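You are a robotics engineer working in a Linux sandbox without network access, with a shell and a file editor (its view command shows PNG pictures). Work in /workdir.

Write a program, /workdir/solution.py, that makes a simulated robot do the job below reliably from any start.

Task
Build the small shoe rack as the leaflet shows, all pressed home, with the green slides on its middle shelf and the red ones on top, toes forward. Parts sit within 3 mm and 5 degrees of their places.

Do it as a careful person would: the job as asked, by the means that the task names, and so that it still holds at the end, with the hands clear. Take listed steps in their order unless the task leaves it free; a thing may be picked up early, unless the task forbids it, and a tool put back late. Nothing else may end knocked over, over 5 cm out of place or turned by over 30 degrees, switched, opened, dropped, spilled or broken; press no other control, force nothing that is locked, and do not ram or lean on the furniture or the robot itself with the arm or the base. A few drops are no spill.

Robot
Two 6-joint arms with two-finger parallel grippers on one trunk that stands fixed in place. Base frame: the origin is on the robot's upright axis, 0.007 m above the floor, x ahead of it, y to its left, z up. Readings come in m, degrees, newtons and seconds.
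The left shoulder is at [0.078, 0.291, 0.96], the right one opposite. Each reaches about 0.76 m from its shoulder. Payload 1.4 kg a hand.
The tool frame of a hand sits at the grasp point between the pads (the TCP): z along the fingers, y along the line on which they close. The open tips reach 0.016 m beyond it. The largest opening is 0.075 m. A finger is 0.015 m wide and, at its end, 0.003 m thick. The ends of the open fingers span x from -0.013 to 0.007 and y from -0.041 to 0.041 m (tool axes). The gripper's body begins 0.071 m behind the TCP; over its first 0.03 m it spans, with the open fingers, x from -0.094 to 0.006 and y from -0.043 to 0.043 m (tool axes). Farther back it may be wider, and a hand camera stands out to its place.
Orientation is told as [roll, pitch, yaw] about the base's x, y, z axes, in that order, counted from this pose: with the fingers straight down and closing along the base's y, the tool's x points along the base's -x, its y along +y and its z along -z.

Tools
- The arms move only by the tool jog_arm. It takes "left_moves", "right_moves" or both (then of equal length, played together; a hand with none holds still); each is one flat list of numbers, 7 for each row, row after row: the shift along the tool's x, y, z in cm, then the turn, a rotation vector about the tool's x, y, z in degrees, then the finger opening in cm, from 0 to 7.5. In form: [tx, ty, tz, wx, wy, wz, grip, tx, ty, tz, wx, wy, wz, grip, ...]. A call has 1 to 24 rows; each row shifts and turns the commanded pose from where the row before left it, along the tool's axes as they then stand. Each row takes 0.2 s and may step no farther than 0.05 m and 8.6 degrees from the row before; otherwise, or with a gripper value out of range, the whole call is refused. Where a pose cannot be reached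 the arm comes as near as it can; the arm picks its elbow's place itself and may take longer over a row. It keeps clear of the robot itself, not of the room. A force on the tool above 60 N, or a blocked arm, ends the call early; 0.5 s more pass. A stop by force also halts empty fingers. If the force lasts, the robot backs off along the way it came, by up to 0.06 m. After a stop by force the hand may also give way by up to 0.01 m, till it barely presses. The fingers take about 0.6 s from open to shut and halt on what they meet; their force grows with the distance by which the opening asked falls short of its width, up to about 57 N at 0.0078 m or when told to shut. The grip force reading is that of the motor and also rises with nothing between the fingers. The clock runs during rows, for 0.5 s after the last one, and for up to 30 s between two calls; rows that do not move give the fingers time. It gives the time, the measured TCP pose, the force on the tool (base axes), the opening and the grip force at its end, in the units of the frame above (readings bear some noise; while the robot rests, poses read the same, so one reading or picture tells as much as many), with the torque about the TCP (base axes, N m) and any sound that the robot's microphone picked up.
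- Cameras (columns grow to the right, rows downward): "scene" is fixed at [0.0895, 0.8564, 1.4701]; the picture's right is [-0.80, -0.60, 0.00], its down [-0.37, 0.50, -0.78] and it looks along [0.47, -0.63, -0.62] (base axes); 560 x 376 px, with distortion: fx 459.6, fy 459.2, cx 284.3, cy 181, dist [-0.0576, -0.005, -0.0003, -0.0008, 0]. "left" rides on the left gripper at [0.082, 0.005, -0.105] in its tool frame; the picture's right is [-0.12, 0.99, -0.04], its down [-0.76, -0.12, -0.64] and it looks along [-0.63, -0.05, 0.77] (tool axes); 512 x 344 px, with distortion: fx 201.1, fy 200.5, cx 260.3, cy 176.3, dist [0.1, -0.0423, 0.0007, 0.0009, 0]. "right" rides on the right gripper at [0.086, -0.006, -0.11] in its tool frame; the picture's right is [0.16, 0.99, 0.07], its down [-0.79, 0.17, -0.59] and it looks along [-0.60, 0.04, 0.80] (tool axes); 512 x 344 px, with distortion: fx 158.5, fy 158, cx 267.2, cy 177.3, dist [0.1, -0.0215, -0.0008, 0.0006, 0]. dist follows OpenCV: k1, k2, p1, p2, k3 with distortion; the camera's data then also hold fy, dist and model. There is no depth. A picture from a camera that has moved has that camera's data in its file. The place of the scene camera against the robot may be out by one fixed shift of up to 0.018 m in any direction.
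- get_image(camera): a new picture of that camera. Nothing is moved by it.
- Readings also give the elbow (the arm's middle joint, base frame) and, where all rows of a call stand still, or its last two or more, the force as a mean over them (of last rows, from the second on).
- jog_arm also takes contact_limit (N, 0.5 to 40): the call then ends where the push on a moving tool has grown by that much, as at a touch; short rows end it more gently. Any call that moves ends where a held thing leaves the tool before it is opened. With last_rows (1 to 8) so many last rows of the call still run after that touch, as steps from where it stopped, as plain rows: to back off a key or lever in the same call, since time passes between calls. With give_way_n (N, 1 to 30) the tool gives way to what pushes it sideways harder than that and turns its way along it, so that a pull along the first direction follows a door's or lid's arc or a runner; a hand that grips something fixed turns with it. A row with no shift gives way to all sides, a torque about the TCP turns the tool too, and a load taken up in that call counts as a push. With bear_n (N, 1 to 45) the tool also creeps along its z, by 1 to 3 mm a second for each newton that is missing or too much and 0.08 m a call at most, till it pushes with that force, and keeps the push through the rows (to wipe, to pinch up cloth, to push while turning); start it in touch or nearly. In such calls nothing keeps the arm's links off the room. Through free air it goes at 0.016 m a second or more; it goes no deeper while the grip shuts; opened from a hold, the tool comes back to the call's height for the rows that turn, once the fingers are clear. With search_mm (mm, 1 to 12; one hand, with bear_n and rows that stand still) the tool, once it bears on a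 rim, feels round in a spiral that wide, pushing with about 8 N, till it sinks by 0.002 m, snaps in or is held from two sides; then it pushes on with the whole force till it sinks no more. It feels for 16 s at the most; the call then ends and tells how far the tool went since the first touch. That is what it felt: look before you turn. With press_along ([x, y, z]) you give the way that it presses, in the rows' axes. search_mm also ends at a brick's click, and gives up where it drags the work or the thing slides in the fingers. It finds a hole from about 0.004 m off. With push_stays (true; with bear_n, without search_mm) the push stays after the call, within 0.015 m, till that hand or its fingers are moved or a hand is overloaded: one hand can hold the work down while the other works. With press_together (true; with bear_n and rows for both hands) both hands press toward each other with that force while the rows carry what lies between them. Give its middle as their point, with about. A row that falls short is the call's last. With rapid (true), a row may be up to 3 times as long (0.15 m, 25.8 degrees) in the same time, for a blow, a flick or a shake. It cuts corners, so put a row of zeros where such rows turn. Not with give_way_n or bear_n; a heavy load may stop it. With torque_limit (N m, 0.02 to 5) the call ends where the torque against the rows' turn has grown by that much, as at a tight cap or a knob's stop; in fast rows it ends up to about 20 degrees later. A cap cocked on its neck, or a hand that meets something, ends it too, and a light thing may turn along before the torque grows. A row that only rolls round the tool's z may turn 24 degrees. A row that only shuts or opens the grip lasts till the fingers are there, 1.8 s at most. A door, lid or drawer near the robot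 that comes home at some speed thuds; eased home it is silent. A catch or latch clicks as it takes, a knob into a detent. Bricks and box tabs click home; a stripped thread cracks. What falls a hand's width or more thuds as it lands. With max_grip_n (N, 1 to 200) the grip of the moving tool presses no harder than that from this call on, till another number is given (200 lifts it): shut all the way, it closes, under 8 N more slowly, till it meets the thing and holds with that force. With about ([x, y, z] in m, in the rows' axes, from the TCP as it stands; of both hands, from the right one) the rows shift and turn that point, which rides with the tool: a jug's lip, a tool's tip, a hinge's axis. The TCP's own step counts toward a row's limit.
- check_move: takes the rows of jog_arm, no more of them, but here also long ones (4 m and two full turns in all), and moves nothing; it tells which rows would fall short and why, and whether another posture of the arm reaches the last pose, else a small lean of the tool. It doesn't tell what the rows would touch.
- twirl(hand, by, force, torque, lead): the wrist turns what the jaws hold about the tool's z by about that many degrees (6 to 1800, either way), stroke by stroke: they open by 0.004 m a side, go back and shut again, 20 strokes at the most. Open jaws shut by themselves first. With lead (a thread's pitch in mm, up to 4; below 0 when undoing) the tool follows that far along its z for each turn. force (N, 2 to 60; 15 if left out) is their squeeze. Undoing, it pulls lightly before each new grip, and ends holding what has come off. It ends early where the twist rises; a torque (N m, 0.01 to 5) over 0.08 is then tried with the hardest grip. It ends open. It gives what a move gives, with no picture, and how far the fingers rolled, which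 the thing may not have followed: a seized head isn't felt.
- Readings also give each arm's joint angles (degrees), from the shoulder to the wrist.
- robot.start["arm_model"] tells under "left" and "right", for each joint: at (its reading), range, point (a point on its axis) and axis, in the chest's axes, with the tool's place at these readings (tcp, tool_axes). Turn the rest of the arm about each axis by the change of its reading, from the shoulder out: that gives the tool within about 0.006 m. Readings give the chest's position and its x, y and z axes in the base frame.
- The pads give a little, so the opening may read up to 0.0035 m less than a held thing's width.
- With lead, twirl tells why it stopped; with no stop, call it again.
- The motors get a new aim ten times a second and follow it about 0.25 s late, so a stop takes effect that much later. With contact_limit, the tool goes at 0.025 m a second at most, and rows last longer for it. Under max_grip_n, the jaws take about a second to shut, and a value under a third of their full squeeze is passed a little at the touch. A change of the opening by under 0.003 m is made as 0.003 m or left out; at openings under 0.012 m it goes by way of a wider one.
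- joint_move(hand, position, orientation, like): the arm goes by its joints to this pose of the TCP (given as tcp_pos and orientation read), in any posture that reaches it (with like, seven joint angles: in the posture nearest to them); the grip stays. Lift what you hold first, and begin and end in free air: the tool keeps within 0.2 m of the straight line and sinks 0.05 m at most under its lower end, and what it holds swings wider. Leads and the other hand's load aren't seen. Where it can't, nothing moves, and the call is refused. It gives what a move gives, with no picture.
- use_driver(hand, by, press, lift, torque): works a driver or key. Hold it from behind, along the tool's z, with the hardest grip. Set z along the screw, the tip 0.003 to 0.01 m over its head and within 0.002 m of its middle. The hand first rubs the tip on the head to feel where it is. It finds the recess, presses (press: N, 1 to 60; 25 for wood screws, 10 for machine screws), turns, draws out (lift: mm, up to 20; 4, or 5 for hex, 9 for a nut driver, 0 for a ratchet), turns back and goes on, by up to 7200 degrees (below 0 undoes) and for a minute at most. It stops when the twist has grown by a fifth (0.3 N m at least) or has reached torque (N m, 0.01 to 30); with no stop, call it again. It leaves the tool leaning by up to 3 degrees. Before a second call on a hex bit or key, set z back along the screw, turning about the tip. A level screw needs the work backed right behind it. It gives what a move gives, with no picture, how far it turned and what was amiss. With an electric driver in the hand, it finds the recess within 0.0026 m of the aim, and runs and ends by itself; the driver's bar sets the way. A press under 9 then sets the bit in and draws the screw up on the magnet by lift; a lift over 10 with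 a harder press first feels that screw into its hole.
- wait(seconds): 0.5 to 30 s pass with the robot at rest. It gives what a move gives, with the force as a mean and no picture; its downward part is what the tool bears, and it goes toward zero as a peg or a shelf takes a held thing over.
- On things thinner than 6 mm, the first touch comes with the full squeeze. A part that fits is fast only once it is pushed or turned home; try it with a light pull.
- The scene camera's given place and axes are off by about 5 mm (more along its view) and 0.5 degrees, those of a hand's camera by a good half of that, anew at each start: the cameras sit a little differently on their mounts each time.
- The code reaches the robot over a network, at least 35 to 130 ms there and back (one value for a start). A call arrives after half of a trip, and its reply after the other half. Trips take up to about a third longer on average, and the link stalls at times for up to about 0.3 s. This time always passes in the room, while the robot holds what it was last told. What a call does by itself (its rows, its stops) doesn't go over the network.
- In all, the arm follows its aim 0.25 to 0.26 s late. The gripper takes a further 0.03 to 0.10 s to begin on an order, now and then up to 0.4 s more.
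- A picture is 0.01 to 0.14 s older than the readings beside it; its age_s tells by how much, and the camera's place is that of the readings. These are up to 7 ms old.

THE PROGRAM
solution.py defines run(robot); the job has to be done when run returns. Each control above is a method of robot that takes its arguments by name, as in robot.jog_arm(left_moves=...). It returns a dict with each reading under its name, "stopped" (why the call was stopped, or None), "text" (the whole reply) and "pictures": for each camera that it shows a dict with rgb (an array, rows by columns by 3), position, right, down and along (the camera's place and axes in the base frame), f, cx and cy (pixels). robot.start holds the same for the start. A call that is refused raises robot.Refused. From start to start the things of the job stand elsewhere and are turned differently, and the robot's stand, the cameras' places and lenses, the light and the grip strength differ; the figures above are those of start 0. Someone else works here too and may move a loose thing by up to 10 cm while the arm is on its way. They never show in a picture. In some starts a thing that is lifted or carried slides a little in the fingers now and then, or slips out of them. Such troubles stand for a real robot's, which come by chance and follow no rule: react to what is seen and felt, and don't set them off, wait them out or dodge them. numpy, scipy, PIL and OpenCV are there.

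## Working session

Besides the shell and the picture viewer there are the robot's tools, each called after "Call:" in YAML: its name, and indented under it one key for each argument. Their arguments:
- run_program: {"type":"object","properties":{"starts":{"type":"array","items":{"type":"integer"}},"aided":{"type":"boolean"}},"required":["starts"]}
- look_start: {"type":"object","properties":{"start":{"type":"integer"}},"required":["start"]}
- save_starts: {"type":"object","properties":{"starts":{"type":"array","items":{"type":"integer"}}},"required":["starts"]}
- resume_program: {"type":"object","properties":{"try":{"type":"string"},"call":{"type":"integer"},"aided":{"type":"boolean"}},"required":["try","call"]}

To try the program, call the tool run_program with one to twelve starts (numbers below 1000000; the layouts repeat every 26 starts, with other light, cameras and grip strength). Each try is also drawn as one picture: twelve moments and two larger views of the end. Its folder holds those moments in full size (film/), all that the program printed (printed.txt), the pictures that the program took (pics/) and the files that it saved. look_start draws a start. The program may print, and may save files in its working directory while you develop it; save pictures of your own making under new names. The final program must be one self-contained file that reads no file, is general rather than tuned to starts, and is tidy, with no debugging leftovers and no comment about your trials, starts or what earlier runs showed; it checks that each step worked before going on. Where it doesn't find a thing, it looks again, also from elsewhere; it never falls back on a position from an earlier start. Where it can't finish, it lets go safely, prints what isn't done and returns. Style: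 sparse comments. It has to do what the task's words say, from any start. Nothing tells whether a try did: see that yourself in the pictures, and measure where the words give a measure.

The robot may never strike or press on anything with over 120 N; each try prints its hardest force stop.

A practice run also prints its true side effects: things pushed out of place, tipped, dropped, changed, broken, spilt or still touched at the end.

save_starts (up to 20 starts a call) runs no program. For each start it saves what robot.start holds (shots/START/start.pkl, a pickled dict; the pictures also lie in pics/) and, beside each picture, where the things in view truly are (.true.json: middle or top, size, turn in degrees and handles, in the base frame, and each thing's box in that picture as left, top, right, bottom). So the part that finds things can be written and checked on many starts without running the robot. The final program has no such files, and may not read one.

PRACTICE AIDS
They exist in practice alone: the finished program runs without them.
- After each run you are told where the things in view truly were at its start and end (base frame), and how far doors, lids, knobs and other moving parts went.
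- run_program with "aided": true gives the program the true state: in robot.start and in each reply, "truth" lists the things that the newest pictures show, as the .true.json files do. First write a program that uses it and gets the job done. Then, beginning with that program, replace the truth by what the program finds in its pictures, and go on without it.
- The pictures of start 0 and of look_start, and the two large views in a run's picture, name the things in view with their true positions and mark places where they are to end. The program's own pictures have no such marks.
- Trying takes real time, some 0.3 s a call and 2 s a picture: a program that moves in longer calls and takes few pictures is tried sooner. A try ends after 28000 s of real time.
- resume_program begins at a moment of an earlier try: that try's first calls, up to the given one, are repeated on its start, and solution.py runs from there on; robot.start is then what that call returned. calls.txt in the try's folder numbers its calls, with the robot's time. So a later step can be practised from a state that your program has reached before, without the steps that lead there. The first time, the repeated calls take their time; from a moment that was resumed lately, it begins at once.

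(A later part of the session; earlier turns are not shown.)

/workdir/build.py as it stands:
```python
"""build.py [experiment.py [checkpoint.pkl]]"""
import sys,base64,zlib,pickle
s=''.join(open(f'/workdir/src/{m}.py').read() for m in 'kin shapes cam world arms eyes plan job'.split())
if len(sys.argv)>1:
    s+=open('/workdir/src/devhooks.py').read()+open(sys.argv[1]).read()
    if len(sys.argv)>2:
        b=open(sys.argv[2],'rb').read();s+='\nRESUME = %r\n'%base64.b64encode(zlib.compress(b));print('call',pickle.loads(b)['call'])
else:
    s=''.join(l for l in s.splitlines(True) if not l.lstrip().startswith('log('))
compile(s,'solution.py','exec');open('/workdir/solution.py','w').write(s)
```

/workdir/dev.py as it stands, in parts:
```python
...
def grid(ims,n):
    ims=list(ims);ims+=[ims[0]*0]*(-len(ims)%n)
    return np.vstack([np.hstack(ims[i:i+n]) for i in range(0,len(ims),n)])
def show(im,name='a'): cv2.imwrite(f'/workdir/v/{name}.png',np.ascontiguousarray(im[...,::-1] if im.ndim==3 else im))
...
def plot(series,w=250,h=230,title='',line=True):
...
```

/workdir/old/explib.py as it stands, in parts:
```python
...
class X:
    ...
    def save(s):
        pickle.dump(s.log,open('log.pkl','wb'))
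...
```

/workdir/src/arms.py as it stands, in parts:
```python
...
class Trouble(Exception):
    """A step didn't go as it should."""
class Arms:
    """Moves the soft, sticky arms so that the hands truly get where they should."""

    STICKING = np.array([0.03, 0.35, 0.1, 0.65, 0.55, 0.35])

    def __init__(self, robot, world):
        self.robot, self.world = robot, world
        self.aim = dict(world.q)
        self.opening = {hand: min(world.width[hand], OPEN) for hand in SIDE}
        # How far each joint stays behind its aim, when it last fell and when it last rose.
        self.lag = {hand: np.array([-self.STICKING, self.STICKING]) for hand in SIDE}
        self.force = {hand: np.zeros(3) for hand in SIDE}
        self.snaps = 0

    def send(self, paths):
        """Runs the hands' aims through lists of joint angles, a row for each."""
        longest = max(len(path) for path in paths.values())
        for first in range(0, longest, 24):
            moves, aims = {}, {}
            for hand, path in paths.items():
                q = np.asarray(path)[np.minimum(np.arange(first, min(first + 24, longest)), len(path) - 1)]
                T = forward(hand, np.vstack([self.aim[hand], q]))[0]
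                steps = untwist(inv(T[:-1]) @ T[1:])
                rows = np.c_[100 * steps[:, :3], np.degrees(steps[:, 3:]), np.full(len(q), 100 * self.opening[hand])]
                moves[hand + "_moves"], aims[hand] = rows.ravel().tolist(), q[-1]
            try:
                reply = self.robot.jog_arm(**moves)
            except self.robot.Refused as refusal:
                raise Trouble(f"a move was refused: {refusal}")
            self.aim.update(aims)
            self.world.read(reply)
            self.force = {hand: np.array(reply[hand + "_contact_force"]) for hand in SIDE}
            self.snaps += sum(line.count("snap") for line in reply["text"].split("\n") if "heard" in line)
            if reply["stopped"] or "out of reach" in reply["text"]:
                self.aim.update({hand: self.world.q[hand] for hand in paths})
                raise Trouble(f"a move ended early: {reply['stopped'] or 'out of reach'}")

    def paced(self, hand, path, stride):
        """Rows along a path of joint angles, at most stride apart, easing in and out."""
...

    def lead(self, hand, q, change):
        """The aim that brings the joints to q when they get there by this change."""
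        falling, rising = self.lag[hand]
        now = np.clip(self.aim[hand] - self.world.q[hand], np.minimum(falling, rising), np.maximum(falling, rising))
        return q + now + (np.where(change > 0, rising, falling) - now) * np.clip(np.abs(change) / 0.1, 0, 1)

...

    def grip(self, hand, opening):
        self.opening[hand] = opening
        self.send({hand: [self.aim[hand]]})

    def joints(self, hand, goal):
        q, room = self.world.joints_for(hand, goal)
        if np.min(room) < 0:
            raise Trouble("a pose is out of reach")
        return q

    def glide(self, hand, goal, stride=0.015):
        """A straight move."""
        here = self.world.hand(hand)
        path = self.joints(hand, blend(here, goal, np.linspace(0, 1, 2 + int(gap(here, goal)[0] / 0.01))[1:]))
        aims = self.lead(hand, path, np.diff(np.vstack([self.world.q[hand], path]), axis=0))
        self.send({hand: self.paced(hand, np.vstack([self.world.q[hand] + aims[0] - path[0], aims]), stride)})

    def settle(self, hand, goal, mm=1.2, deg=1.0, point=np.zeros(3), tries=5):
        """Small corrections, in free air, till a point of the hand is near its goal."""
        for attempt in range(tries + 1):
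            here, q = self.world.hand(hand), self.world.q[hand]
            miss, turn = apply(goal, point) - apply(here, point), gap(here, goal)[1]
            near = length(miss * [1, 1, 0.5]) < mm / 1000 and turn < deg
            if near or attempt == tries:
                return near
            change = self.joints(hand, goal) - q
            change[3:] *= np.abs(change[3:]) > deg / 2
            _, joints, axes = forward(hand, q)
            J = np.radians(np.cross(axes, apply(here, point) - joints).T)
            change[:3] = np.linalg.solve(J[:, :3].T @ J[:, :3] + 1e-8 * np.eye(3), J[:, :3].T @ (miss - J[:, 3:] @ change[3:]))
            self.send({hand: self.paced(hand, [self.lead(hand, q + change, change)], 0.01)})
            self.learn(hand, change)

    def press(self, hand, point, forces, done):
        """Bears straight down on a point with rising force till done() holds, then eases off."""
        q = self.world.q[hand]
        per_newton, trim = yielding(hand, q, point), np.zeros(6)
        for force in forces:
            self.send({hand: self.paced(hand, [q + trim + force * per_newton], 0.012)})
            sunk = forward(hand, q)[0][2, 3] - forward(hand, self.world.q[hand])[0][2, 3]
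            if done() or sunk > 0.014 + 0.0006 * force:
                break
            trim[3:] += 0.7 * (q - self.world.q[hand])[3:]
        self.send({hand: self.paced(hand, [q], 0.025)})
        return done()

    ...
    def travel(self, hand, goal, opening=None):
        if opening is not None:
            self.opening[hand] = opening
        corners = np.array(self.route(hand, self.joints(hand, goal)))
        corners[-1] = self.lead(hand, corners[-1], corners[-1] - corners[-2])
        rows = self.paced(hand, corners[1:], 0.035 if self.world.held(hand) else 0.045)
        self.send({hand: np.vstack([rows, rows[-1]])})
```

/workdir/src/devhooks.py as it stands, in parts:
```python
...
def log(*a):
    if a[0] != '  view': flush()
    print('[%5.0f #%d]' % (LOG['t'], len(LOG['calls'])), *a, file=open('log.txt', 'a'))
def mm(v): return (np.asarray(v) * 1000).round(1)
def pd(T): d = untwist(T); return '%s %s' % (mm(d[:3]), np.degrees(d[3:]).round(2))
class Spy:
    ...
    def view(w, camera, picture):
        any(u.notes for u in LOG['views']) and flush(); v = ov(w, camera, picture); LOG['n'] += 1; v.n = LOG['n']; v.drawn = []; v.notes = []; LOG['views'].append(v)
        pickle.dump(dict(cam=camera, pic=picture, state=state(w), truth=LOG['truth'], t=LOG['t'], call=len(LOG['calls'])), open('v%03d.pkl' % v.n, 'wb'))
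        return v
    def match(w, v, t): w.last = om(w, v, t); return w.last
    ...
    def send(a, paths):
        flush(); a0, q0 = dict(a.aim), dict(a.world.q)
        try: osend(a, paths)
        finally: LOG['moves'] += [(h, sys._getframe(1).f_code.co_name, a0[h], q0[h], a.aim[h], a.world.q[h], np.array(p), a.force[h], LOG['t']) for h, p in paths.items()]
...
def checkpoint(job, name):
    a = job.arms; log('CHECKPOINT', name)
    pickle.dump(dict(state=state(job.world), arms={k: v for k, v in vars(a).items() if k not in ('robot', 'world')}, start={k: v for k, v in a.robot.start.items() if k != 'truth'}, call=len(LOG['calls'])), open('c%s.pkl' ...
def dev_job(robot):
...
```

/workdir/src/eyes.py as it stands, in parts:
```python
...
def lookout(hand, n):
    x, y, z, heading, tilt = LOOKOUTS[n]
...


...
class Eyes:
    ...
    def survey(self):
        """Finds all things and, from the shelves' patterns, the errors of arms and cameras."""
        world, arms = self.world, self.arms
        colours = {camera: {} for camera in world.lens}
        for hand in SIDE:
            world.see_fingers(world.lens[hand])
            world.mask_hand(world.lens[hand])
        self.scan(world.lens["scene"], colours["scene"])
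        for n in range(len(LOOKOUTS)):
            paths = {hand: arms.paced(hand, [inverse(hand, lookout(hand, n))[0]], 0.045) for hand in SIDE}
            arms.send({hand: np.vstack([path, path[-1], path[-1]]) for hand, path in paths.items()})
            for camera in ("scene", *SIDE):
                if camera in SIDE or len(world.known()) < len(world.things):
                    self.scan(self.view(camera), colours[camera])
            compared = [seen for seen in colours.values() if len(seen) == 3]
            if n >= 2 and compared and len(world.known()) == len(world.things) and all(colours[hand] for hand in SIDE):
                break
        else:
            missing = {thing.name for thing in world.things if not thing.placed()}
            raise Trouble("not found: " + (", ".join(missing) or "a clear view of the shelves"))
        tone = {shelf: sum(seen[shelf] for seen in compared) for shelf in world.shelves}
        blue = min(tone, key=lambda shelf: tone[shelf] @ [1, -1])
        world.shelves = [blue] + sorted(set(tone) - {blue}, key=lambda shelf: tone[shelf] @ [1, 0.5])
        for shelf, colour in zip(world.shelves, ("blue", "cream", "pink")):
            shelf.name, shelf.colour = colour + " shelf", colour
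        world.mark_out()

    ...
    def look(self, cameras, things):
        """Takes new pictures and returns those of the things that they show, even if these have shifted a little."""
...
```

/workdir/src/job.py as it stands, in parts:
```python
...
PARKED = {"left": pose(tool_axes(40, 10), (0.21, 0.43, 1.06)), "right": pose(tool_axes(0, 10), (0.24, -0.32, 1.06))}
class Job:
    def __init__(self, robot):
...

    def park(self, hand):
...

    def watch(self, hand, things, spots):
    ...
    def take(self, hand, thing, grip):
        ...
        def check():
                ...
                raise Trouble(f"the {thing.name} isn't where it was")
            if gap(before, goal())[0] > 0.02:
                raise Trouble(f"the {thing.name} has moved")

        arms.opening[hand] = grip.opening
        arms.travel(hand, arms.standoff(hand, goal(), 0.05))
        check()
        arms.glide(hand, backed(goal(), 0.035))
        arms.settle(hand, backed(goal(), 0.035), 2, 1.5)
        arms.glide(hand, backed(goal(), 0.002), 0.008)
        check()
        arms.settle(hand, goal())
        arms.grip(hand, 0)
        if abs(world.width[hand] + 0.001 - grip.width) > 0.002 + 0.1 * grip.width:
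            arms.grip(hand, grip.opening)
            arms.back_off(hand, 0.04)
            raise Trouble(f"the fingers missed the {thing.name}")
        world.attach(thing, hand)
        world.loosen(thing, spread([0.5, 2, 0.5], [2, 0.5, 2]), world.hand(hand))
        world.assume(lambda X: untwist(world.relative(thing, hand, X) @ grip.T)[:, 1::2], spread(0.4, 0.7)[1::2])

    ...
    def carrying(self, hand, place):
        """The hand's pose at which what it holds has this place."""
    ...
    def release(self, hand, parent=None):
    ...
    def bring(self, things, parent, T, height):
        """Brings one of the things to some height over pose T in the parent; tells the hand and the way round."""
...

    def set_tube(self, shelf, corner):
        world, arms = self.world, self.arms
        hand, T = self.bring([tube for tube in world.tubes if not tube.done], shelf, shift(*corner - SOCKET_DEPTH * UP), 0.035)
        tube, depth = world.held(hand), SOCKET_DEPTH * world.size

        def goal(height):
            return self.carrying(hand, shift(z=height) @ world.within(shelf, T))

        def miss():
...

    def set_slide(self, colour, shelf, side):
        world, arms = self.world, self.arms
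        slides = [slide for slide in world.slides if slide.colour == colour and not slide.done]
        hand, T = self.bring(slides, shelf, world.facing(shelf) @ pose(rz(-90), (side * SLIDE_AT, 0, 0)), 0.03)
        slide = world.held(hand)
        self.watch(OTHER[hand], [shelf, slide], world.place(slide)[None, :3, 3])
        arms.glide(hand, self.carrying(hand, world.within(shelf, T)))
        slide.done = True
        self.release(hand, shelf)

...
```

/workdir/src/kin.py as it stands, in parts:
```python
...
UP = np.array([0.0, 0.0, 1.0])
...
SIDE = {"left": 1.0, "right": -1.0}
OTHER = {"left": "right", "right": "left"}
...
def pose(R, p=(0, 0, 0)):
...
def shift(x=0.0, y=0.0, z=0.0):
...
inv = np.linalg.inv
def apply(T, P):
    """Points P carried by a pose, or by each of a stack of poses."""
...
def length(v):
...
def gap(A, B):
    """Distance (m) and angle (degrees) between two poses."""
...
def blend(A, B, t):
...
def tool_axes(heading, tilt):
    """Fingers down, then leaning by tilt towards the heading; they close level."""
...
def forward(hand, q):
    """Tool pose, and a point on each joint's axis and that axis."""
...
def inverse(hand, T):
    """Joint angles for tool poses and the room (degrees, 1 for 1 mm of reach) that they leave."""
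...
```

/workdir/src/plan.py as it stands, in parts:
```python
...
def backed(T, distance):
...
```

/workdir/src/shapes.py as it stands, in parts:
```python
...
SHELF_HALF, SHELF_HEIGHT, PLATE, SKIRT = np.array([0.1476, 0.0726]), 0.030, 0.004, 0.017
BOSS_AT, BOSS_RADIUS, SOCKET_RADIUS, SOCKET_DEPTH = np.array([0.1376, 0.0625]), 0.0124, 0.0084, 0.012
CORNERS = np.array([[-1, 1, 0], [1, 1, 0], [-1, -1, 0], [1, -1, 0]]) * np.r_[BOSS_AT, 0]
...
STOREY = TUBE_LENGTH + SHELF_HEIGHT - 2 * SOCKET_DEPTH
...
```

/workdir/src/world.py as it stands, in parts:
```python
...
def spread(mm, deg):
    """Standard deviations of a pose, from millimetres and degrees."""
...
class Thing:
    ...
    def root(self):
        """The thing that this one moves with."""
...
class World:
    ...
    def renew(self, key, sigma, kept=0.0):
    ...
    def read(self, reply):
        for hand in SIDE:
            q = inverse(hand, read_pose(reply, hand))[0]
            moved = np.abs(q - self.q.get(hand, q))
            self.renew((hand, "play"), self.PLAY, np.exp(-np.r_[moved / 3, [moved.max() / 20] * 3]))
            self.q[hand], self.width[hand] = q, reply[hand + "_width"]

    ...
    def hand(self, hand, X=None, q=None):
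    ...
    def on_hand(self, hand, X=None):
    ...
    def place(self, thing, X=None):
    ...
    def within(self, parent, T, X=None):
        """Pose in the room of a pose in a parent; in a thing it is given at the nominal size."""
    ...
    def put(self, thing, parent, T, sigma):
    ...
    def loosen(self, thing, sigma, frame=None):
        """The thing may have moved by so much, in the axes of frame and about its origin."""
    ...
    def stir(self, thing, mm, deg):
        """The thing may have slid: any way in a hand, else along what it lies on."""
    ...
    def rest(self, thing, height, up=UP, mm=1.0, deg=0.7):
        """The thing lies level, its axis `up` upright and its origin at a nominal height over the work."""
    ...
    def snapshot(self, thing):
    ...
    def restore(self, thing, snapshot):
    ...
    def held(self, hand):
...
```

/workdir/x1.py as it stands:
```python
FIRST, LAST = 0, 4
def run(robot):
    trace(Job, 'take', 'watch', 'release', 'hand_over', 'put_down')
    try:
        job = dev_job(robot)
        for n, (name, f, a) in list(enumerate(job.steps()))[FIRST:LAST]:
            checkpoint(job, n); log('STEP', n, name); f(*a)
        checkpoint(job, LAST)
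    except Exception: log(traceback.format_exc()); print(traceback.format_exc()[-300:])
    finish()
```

View /workdir/v/a.png

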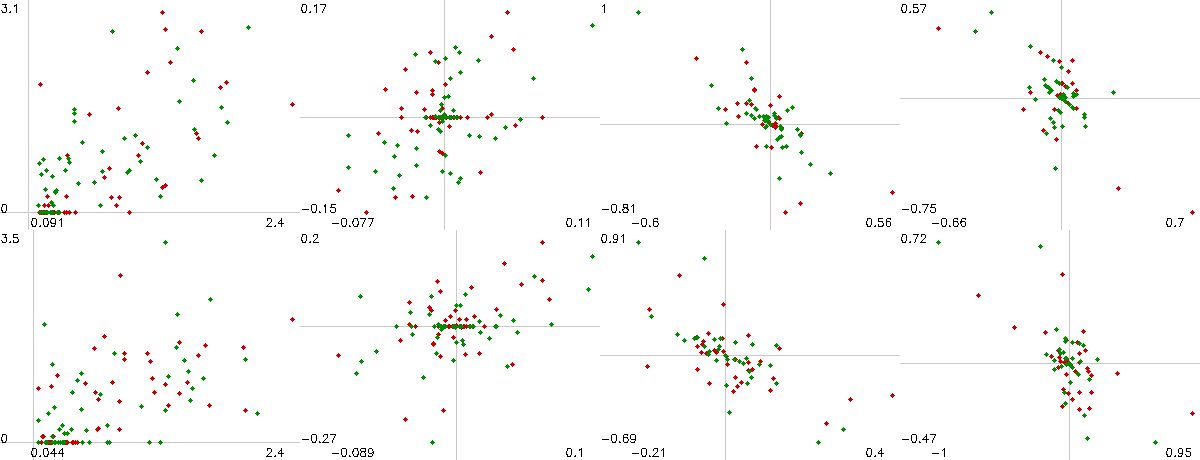

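```bash
cd /workdir && cat > x2.py <<'E'
def run(robot):
    job = dev_job(robot); a = job.arms; w = job.world; rng = np.random.default_rng(1); h = 'left'; b = w.shelves[1]; D = []
    job.park('right'); a.travel(h, pose(tool_axes(-10, 0), w.place(b)[:3, 3] + [-.03, 0, .05])); a.send({h: [a.aim[h]] * 2})
    job.eyes.look([h], [b]); p = w.place(b)[:3, 3]
    for n in range(28):
        d = rng.normal(0, 1, 6) * .12 * [.4, 1, .8, 1.4, 1.2, 1]
        a.send({h: [a.aim[h] + d] * 4}); v = job.eyes.view(h); s = w.snapshot(b); w.loosen(b, spread(3, 1)); f = w.match(v, b); w.restore(b, s)
        D.append([f.pose[:3, 3] * w.size] + [apply(inv(w.hand(h, q=q) @ w.on_hand(h)), p) for q in (w.q[h], inverse(h, v.T @ inv(w.mount[h]))[0], a.aim[h])])
    np.save('d.npy', D)
E
python build.py x2.py runs/012_start16/c0.pkl
```

```text
call 16
```

Call:
resume_program:
  try: "012_start16"
  call: 16
  aided: true

```text
start 16: the program crashed; ended at 29 s after 0 calls; force stops 0; side effects: none; picture: runs/016_start16/film.png
truly, at the start (base frame, m): small blue shelf middle [0.502, -0.034, 0.773], turned -99.0 degrees; small green slide middle [0.371, 0.358, 0.783], turned -164.0 degrees; small green slide middle [0.377, -0.418, 0.783], turned -160.0 degrees; small red slide middle [0.514, 0.371, 0.783], turned -170.0 degrees; small red slide middle [0.513, -0.41, 0.783], turned -175.0 degrees; small cream shelf middle [0.454, 0.208, 0.773], turned 177.0 degrees; small pink shelf middle [0.442, -0.291, 0.773], turned -177.0 degrees; short tube middle [0.338, -0.153, 0.824], turned 118.0 degrees; short tube middle [0.293, -0.147, 0.824], turned 150.0 degrees; short tube middle [0.347, -0.088, 0.824], turned 60.0 degrees; short tube middle [0.303, -0.082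, 0.824], turned 57.0 degrees; short tube middle [0.356, -0.023, 0.824], turned 167.0 degrees; short tube middle [0.312, -0.016, 0.824], turned -151.0 degrees; short tube middle [0.366, 0.042, 0.824], turned -37.0 degrees; short tube middle [0.321, 0.049, 0.824], turned 80.0 degrees; tube block middle [0.33, -0.052, 0.771], turned 82.0 degrees
truly, at the end (base frame, m): small blue shelf middle [0.502, -0.034, 0.773], turned -99.0 degrees; small green slide middle [0.371, 0.358, 0.783], turned -164.0 degrees; small green slide middle [0.377, -0.418, 0.783], turned -160.0 degrees; small red slide middle [0.514, 0.371, 0.783], turned -170.0 degrees; small red slide middle [0.513, -0.41, 0.783], turned -175.0 degrees; small cream shelf middle [0.454, 0.208, 0.773], turned 177.0 degrees; small pink shelf middle [0.442, -0.291, 0.773], turned -177.0 degrees; short tube middle [0.338, -0.153, 0.824], turned 118.0 degrees; short tube middle [0.293, -0.147, 0.824], turned 150.0 degrees; short tube middle [0.347, -0.088, 0.824], turned 60.0 degrees; short tube middle [0.303, -0.082, 0.824], turned 57.0 degrees; short tube middle [0.356, -0.023, 0.824], turned 167.0 degrees; short tube middle [0.312, -0.016, 0.824], turned -151.0 degrees; short tube middle [0.366, 0.042, 0.824], turned -37.0 degrees; short tube middle [0.321, 0.049, 0.824], turned 80.0 degrees; rack leaflet middle [0.786, 0.185, 0.87], turned -107.0 degrees
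Traceback (most recent call last):
  File "solution.py", line 1711, in run
    job.park('right'); a.travel(h, pose(tool_axes(-10, 0), w.place(b)[:3, 3] + [-.03, 0, .05])); a.send({h: [a.aim[h]] * 2})
    ~~~~~~~~^^^^^^^^^
  File "solution.py", line 1450, in park
    self.arms.travel(hand, rest, OPEN)
    ~~~~~~~~~~~~~~~~^^^^^^^^^^^^^^^^^^
  File "solution.py", line 1118, in travel
    corners = np.array(self.route(hand, self.joints(hand, goal)))
                                        ~~~~~~~~~~~^^^^^^^^^^^^
  File "solution.py", line 1020, in joints
    raise Trouble("a pose is out of reach")
<run_path>.Trouble: a pose is out of reach
```

```bash
cd /workdir && ls runs | tail -2; cat > t1.py <<'E'
exec(open('off.py').read())
D=np.load(sorted(glob.glob('runs/*/d.npy'))[-1])*1000;D-=D.mean(0)
show(grid([plot([(np.arange(len(D)),D[:,k,j]) for k in range(4)],w=500,h=300) for j in range(3)],3))
for k in (1,2,3): print((D[:,0]-D[:,k]).std(0))
E
python t1.py
```

```text
015_start4
016_start16
[32.5851 33.7461 93.9315 86.9487 29.4882 36.0047]
[ 41.3191  43.9232 136.6291 121.0334  31.5431  33.0609]
[ 38.3213  49.3773 140.9582 159.8745  35.1991  32.4071]
```

View /workdir/v/a.png

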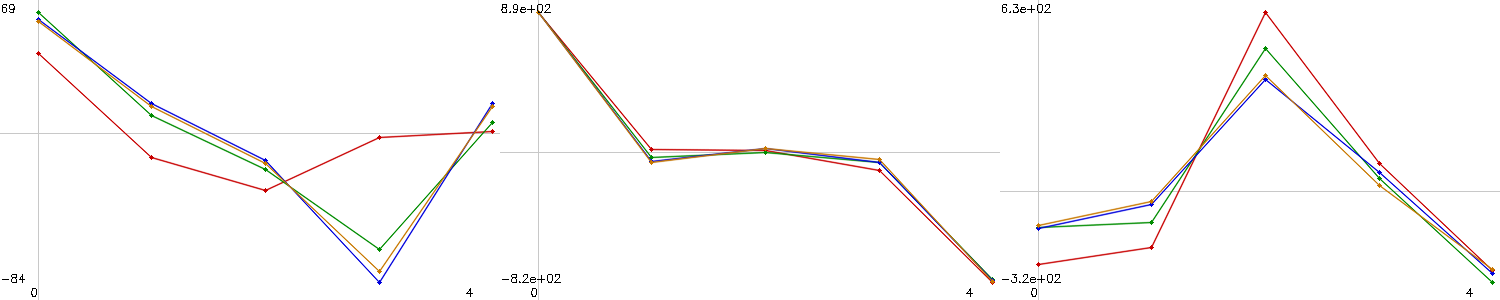

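```bash
cd /workdir && sed -i 's/^PARKED = .*/PARKED = {"left": pose(tool_axes(40, 28), (0.22, 0.43, 1.05)), "right": pose(tool_axes(0, 28), (0.26, -0.31, 1.05))}/' src/job.py && python - <<'E'
exec(open('off.py').read())
for h in SIDE: print(inverse(h,PARKED[h]),forward(h,inverse(h,PARKED[h])[0])[1][2])
E
python build.py x2.py runs/012_start16/c0.pkl
```

```text
(array([ 38.881 , -27.9175, 110.8823,  69.0397,   0.5253,  -0.9881]), np.float64(18.960341440903335)) [-0.0207  0.235   1.1933]
(array([ -3.5591, -29.1003, 111.4257,  69.7205,   1.6701,  -3.1434]), np.float64(18.279530038088964)) [-0.0482 -0.2933  1.1907]
call 16
```

Call:
resume_program:
  try: "012_start16"
  call: 16
  aided: true

```text
start 16: the program ran to its end; ended at 81 s after 60 calls; force stops 0; side effects: none; picture: runs/017_start16/film.png
truly, at the start (base frame, m): small blue shelf middle [0.502, -0.034, 0.773], turned -99.0 degrees; small green slide middle [0.371, 0.358, 0.783], turned -164.0 degrees; small green slide middle [0.377, -0.418, 0.783], turned -160.0 degrees; small red slide middle [0.514, 0.371, 0.783], turned -170.0 degrees; small red slide middle [0.513, -0.41, 0.783], turned -175.0 degrees; small cream shelf middle [0.454, 0.208, 0.773], turned 177.0 degrees; small pink shelf middle [0.442, -0.291, 0.773], turned -177.0 degrees; short tube middle [0.338, -0.153, 0.824], turned 118.0 degrees; short tube middle [0.293, -0.147, 0.824], turned 150.0 degrees; short tube middle [0.347, -0.088, 0.824], turned 60.0 degrees; short tube middle [0.303, -0.082, 0.824], turned 57.0 degrees; short tube middle [0.356, -0.023, 0.824], turned 167.0 degrees; short tube middle [0.312, -0.016, 0.824], turned -151.0 degrees; short tube middle [0.366, 0.042, 0.824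], turned -37.0 degrees; short tube middle [0.321, 0.049, 0.824], turned 80.0 degrees; tube block middle [0.33, -0.052, 0.771], turned 82.0 degrees
truly, at the end (base frame, m): small blue shelf middle [0.502, -0.034, 0.773], turned -99.0 degrees; small green slide middle [0.371, 0.358, 0.783], turned -164.0 degrees; small green slide middle [0.377, -0.418, 0.783], turned -160.0 degrees; small red slide middle [0.514, 0.371, 0.783], turned -170.0 degrees; small red slide middle [0.513, -0.41, 0.783], turned -175.0 degrees; small cream shelf middle [0.454, 0.208, 0.773], turned 177.0 degrees; small pink shelf middle [0.442, -0.291, 0.773], turned -177.0 degrees; short tube middle [0.338, -0.153, 0.824], turned 118.0 degrees; short tube middle [0.293, -0.147, 0.824], turned 150.0 degrees; short tube middle [0.347, -0.088, 0.824], turned 60.0 degrees; short tube middle [0.303, -0.082, 0.824], turned 57.0 degrees; short tube middle [0.356, -0.023, 0.824], turned 167.0 degrees; short tube middle [0.312, -0.016, 0.824], turned -151.0 degrees; short tube middle [0.366, 0.042, 0.824], turned -37.0 degrees; short tube middle [0.321, 0.049, 0.824], turned 80.0 degrees; rack board middle [0.43, -0.032, 0.753], turned -90.0 degrees
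```

```bash
cd /workdir && python t1.py
```

```text
[0.5944 0.2367 0.2501]
[0.6616 0.2624 0.256 ]
[0.569  1.2432 1.5672]
```

View /workdir/v/a.png

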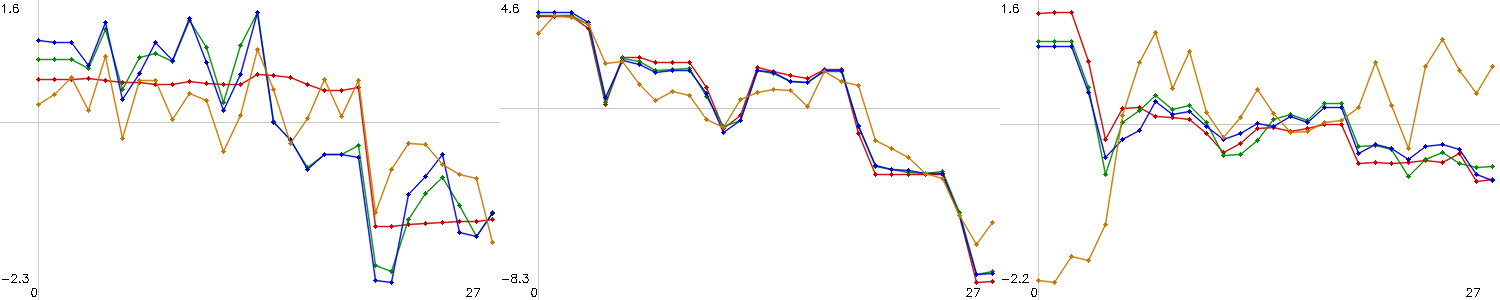

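```bash
cd /workdir && python - <<'E'
p='/workdir/src/arms.py';s=open(p).read()
s=s.replace("STICKING = np.array([0.03, 0.35, 0.1, 0.65, 0.55, 0.35])","STICKING = np.array([0.1, 0.3, 0.15, 0.6, 0.45, 0.4])")
s=s.replace('''        # How far each joint stays behind its aim, when it last fell and when it last rose.
        self.lag = {hand: np.array([-self.STICKING, self.STICKING]) for hand in SIDE}
''','''        self.droop = {hand: np.zeros(6) for hand in SIDE}
''')
s=s.replace('a row for each."""\n        longest = max(len(path) for path in paths.values())','a row for each, and lets the arms come to rest."""\n        longest = max(len(path) for path in paths.values()) + 2')
i=s.index('    def lead(');j=s.index('    def grip(')
s=s[:i]+'''    def lead(self, hand, change):
        """How far the aims must lie beyond the joints to move them by this change."""
        return self.droop[hand] + self.STICKING * np.clip(change / 0.1, -1, 1)

    def learn(self, hand, change):
        miss = self.aim[hand] - self.world.q[hand] - self.lead(hand, change)
        self.droop[hand] += np.clip(miss, -0.8, 0.8) * 0.5 * (np.abs(change) > 0.3)

'''+s[j:]
i=s.index('    def glide(');j=s.index('    def press(')
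s=s[:i]+'''    def glide(self, hand, goal, stride=0.015):
        """A straight move."""
        here, q = self.world.hand(hand), self.world.q[hand]
        path = self.joints(hand, blend(here, goal, np.linspace(0, 1, 2 + int(gap(here, goal)[0] / 0.01))[1:]))
        leads = self.lead(hand, np.diff(np.vstack([q, path]), axis=0))
        self.send({hand: self.paced(hand, np.vstack([q + leads[0], path + leads]), stride)})

    def approach(self, hand, goal, back, again=False):
        """Draws back and comes to the goal with each joint running one way, so that the last miss can be taken off."""
        q, off = self.joints(hand, np.array([goal, shift(*back) @ goal]))
        if again:
            aim, way, reached = self.approached
            aim = aim + (q - reached) - 0.4 * np.clip(q - reached, -self.SCATTER, self.SCATTER)
        else:
            way = np.where(q > off, 1, -1)
            aim = q + self.lead(hand, way)
        swing = np.maximum(2 * self.STICKING + 2 * self.SCATTER - np.abs(q - off), 0)
        self.send({hand: self.paced(hand, [self.world.q[hand] + off - q, aim + off - q - way * swing, aim + off - q, aim], 0.004)})
        self.approached = aim, way, self.world.q[hand]
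        self.learn(hand, way)

    def sink(self, hand, depth):
        """Goes on straight down after an approach."""
        here = self.world.hand(hand)
        change = self.joints(hand, shift(z=-depth) @ here) - self.world.q[hand]
        self.send({hand: self.paced(hand, [self.aim[hand] + change], 0.003)})

'''+s[j:]
s=s.replace("\n\n    def __init__(self, robot, world):","\n    SCATTER = np.array([0.1, 0.15, 0.25, 0.25, 0.2, 0.2])\n\n    def __init__(self, robot, world):")
s=s.replace('''        corners[-1] = self.lead(hand, corners[-1], corners[-1] - corners[-2])
        rows = self.paced(hand, corners[1:], 0.035 if self.world.held(hand) else 0.045)
        self.send({hand: np.vstack([rows, rows[-1]])})
''','''        change = corners[-1] - corners[-2]
        corners[-1] += self.lead(hand, change)
        self.send({hand: self.paced(hand, corners[1:], 0.035 if self.world.held(hand) else 0.045)})
        self.learn(hand, change)
''')
open(p,'w').write(s)
p='/workdir/src/eyes.py';s=open(p).read()
s=s.replace('''            paths = {hand: arms.paced(hand, [inverse(hand, lookout(hand, n))[0]], 0.045) for hand in SIDE}
            arms.send({hand: np.vstack([path, path[-1], path[-1]]) for hand, path in paths.items()})
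''','''            arms.send({hand: arms.paced(hand, [inverse(hand, lookout(hand, n))[0]], 0.045) for hand in SIDE})
''')
open(p,'w').write(s)
p='/workdir/src/world.py';s=open(p).read()
s=s.replace('''            self.renew((hand, "play"), self.PLAY, np.exp(-np.r_[moved / 3, [moved.max() / 20] * 3]))
''','''            backlash = (np.minimum(moved, 0.1) / self.PLAY[:6]) ** 2 / 2
            self.renew((hand, "play"), self.PLAY, np.exp(-np.r_[moved / 3 + backlash, [moved.max() / 20] * 3]))
''')
open(p,'w').write(s)
p='/workdir/src/job.py';s=open(p).read()
s=s.replace('''        arms.settle(hand, backed(goal(), 0.035), 2, 1.5)
        arms.glide(hand, backed(goal(), 0.002), 0.008)
        check()
        arms.settle(hand, goal())
''','''        check()
        arms.glide(hand, goal(), 0.008)
        check()
        log("grip miss", pd(inv(goal()) @ world.hand(hand)))
        if gap(goal(), world.hand(hand))[0] > 0.002:
            arms.glide(hand, goal(), 0.004)
''')
i=s.index('    def set_tube');j=s.index('    def set_slide')
s=s[:i]+'''    def seat(self, hand, parent, T, spots):
        """Lowers what the hand holds till it has entered at all the spots."""
        world, arms, thing = self.world, self.arms, self.world.held(hand)
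        depth, spots = SOCKET_DEPTH * world.size, spots * world.size

        def goal(height):
            return self.carrying(hand, shift(z=depth + height) @ world.within(parent, T))

        def look(cameras=(hand, OTHER[hand])):
            self.eyes.look(cameras, [parent, thing])
            miss = apply(world.place(thing), spots) - apply(world.within(parent, T), spots)
            log("seen", *mm(miss - depth * UP), arms.force[hand])
            return length(miss[:, :2]).max(), miss[:, 2] - depth

        look([hand, "scene"])
        arms.glide(hand, goal(0.012))
        self.watch(OTHER[hand], [parent, thing], apply(world.place(thing), spots))
        look([hand, OTHER[hand], "scene"])
        for attempt in range(12):
            arms.approach(hand, goal(0.0025), 0.008 * UP, attempt > 0)
            aside, heights = look()
            if aside < 0.0008 + 0.0001 * attempt:
                log("sink")
                arms.sink(hand, heights.mean() + 0.005)
                aside, heights = look()
                if heights.max() < -0.002:
                    arms.sink(hand, heights.mean() + depth)
                    return look()
        raise Trouble(f"the {thing.name} didn't go in")

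    def set_tube(self, shelf, corner):
        world, arms = self.world, self.arms
        home, snaps = shift(*corner - SOCKET_DEPTH * UP), arms.snaps
        hand, T = self.bring([tube for tube in world.tubes if not tube.done], shelf, home, 0.035)
        tube = world.held(hand)
        self.seat(hand, shelf, T, (inv(T) @ home)[None, :3, 3])
        if not arms.press(hand, apply(world.within(shelf, home), 0.11 * UP), (12, 20, 26, 32, 38, 44), lambda: arms.snaps > snaps):
            raise Trouble("the tube didn't snap in")
        world.put(tube, shelf, home, spread(0.2, 0.3))
        world.stir(shelf.root(), 1.5, 0.5)
        tube.done = True
        self.release(hand)

    def set_shelf(self, shelf, below):
        world, arms = self.world, self.arms
        hand, T = self.bring([shelf], below, shift(z=STOREY), 0.035)
        self.seat(hand, below, T, CORNERS - SHELF_HEIGHT * UP)
        shelf.done = True
        self.release(hand, below)

'''+s[j:]
open(p,'w').write(s)
s=open('x1.py').read()
s=s.replace("FIRST, LAST = 0, 4","FIRST, LAST = 0, 5").replace("    try:\n","""    oseat = Job.seat
    def seat(j, hand, parent, T, spots):
        checkpoint(j, 's%d' % n); return oseat(j, hand, parent, T, spots)
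    Job.seat = seat
    try:
""")
open('x1.py','w').write(s)
E
python build.py x1.py
```

```text
(no output)
```

Call:
run_program:
  starts: [16,4,0]
  aided: true

```text
start 16: the program ran to its end; ended at 277 s after 221 calls; force stops 0; side effects: none; picture: runs/018_start16/film.png
truly, at the start (base frame, m): small blue shelf middle [0.502, -0.034, 0.773], turned -99.0 degrees; small green slide middle [0.371, 0.358, 0.783], turned -164.0 degrees; small green slide middle [0.377, -0.418, 0.783], turned -160.0 degrees; small red slide middle [0.514, 0.371, 0.783], turned -170.0 degrees; small red slide middle [0.513, -0.41, 0.783], turned -175.0 degrees; small cream shelf middle [0.454, 0.208, 0.773], turned 177.0 degrees; small pink shelf middle [0.442, -0.291, 0.773], turned -177.0 degrees; short tube middle [0.338, -0.153, 0.824], turned 118.0 degrees; short tube middle [0.293, -0.147, 0.824], turned 150.0 degrees; short tube middle [0.347, -0.088, 0.824], turned 60.0 degrees; short tube middle [0.303, -0.082, 0.824], turned 57.0 degrees; short tube middle [0.356, -0.023, 0.824], turned 167.0 degrees; short tube middle [0.312, -0.016, 0.824], turned -151.0 degrees; short tube middle [0.366, 0.042, 0.824], turned -37.0 degrees; short tube middle [0.321, 0.049, 0.824], turned 80.0 degrees; tube block middle [0.33, -0.052, 0.771], turned 82.0 degrees
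truly, at the end (base frame, m): small blue shelf middle [0.536, -0.067, 0.773], turned -81.0 degrees; small green slide middle [0.371, 0.358, 0.783], turned -164.0 degrees; small green slide middle [0.377, -0.418, 0.783], turned -160.0 degrees; small red slide middle [0.514, 0.371, 0.783], turned -170.0 degrees; small red slide middle [0.513, -0.41, 0.783], turned -175.0 degrees; small cream shelf middle [0.536, -0.067, 0.897], turned 99.0 degrees; small pink shelf middle [0.442, -0.291, 0.773], turned -177.0 degrees; short tube middle [0.573, 0.07, 0.836], turned 150.0 degrees; short tube middle [0.615, -0.185, 0.836], turned 108.0 degrees; short tube middle [0.499, -0.205, 0.836], turned 108.0 degrees; short tube middle [0.303, -0.081, 0.824], turned 57.0 degrees; short tube middle [0.357, -0.023, 0.824], turned 167.0 degrees; short tube middle [0.312, -0.016, 0.824], turned -151.0 degrees; short tube middle [0.456, 0.051, 0.836], turned -5.0 degrees; short tube middle [0.322, 0.049, 0.824], turned 80.0 degrees; rack board middle [0.43, -0.032, 0.753], turned -90.0 degrees
t 277 cpu 39 calls 221

start 4: the program ran to its end; ended at 253 s after 206 calls; force stops 0; side effects: kr middle is still touched; picture: runs/018_start4/film.png
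truly, at the start (base frame, m): small blue shelf middle [0.597, 0.027, 0.772], turned -93.0 degrees; small green slide middle [0.497, 0.421, 0.782], turned 20.0 degrees; small green slide middle [0.583, -0.37, 0.782], turned -26.0 degrees; small red slide middle [0.436, -0.361, 0.782], turned -15.0 degrees; small red slide middle [0.668, 0.406, 0.782], turned -171.0 degrees; small cream shelf middle [0.533, -0.21, 0.772], turned -3.0 degrees; small pink shelf middle [0.592, 0.272, 0.772], turned -176.0 degrees; short tube middle [0.45, -0.081, 0.827], turned -48.0 degrees; short tube middle [0.402, -0.076, 0.827], turned 36.0 degrees; short tube middle [0.456, -0.011, 0.827], turned 125.0 degrees; short tube middle [0.408, -0.006, 0.827], turned -21.0 degrees; short tube middle [0.463, 0.059, 0.827], turned 8.0 degrees; short tube middle [0.415, 0.063, 0.827], turned -116.0 degrees; short tube middle [0.47, 0.129, 0.827], turned 24.0 degrees; short tube middle [0.422, 0.133, 0.827], turned -103.0 degrees; tube block middle [0.436, 0.026, 0.77], turned 85.0 degrees
truly, at the end (base frame, m): small blue shelf middle [0.625, 0.062, 0.772], turned -76.0 degrees; small green slide middle [0.497, 0.421, 0.782], turned 20.0 degrees; small green slide middle [0.583, -0.37, 0.782], turned -26.0 degrees; small red slide middle [0.436, -0.361, 0.782], turned -15.0 degrees; small red slide middle [0.668, 0.406, 0.782], turned -171.0 degrees; small cream shelf middle [0.592, 0.018, 0.918], turned 86.0 degrees; small pink shelf middle [0.587, 0.288, 0.772], turned -172.0 degrees; short tube middle [0.654, 0.211, 0.839], turned -13.0 degrees; short tube middle [0.719, -0.058, 0.839], turned -35.0 degrees; short tube middle [0.597, -0.088, 0.839], turned 114.0 degrees; short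 tube middle [0.531, 0.181, 0.839], turned 14.0 degrees; short tube middle [0.464, 0.059, 0.827], turned 8.0 degrees; short tube middle [0.416, 0.063, 0.827], turned -116.0 degrees; short tube middle [0.47, 0.129, 0.827], turned 25.0 degrees; short tube middle [0.422, 0.133, 0.827], turned -102.0 degrees; tube block middle [0.437, 0.026, 0.77], turned 85.0 degrees
~^^^^^^^^^^^^^^^^^^^
  File "solution.py", line 1024, in glide
    path = self.joints(hand, blend(here, goal, np.linspace(0, 1, 2 + int(gap(here, goal)[0] / 0.01))[1:]))
  File "solution.py", line 1018, in joints
    raise Trouble("a pose is out of reach")
<run_path>.Trouble: a pose is out of reach

t 253 cpu 31 calls 206

start 0: the program ran to its end; ended at 274 s after 225 calls; force stops 0; side effects: none; picture: runs/018_start0/film.png
truly, at the start (base frame, m): small blue shelf middle [0.548, 0.076, 0.759], turned -88.0 degrees; small green slide middle [0.398, 0.409, 0.769], turned 28.0 degrees; small green slide middle [0.543, 0.46, 0.769], turned -178.0 degrees; small red slide middle [0.446, -0.338, 0.769], turned 9.0 degrees; small red slide middle [0.615, -0.324, 0.769], turned 12.0 degrees; small cream shelf middle [0.532, -0.166, 0.759], turned 0.0 degrees; small pink shelf middle [0.466, 0.303, 0.759], turned -165.0 degrees; short tube middle [0.405, -0.053, 0.811], turned 18.0 degrees; short tube middle [0.359, -0.055, 0.811], turned 171.0 degrees; short tube middle [0.402, 0.014, 0.811], turned 82.0 degrees; short tube middle [0.356, 0.012, 0.811], turned -16.0 degrees; short tube middle [0.399, 0.081, 0.811], turned -179.0 degrees; short tube middle [0.353, 0.079, 0.811], turned 3.0 degrees; short tube middle [0.396, 0.148, 0.811], turned -175.0 degrees; short tube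 middle [0.35, 0.146, 0.811], turned -59.0 degrees; tube block middle [0.378, 0.047, 0.757], turned 93.0 degrees
truly, at the end (base frame, m): small blue shelf middle [0.548, 0.075, 0.759], turned -88.0 degrees; small green slide middle [0.398, 0.409, 0.769], turned 28.0 degrees; small green slide middle [0.543, 0.46, 0.769], turned -178.0 degrees; small red slide middle [0.446, -0.338, 0.769], turned 9.0 degrees; small red slide middle [0.615, -0.324, 0.769], turned 12.0 degrees; small cream shelf middle [0.548, 0.075, 0.885], turned 92.0 degrees; small pink shelf middle [0.466, 0.303, 0.759], turned -165.0 degrees; short tube middle [0.613, -0.055, 0.823], turned 63.0 degrees; short tube middle [0.603, 0.209, 0.823], turned -145.0 degrees; short tube middle [0.492, -0.06, 0.823], turned 141.0 degrees; short tube middle [0.482, 0.205, 0.823], turned 96.0 degrees; short tube middle [0.4, 0.082, 0.811], turned -178.0 degrees; short tube middle [0.353, 0.079, 0.811], turned 3.0 degrees; short tube middle [0.396, 0.149, 0.811], turned -174.0 degrees; short tube middle [0.35, 0.146, 0.811], turned -59.0 degrees; tube block middle [0.378, 0.047, 0.757], turned 93.0 degrees
t 274 cpu 31 calls 225
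```

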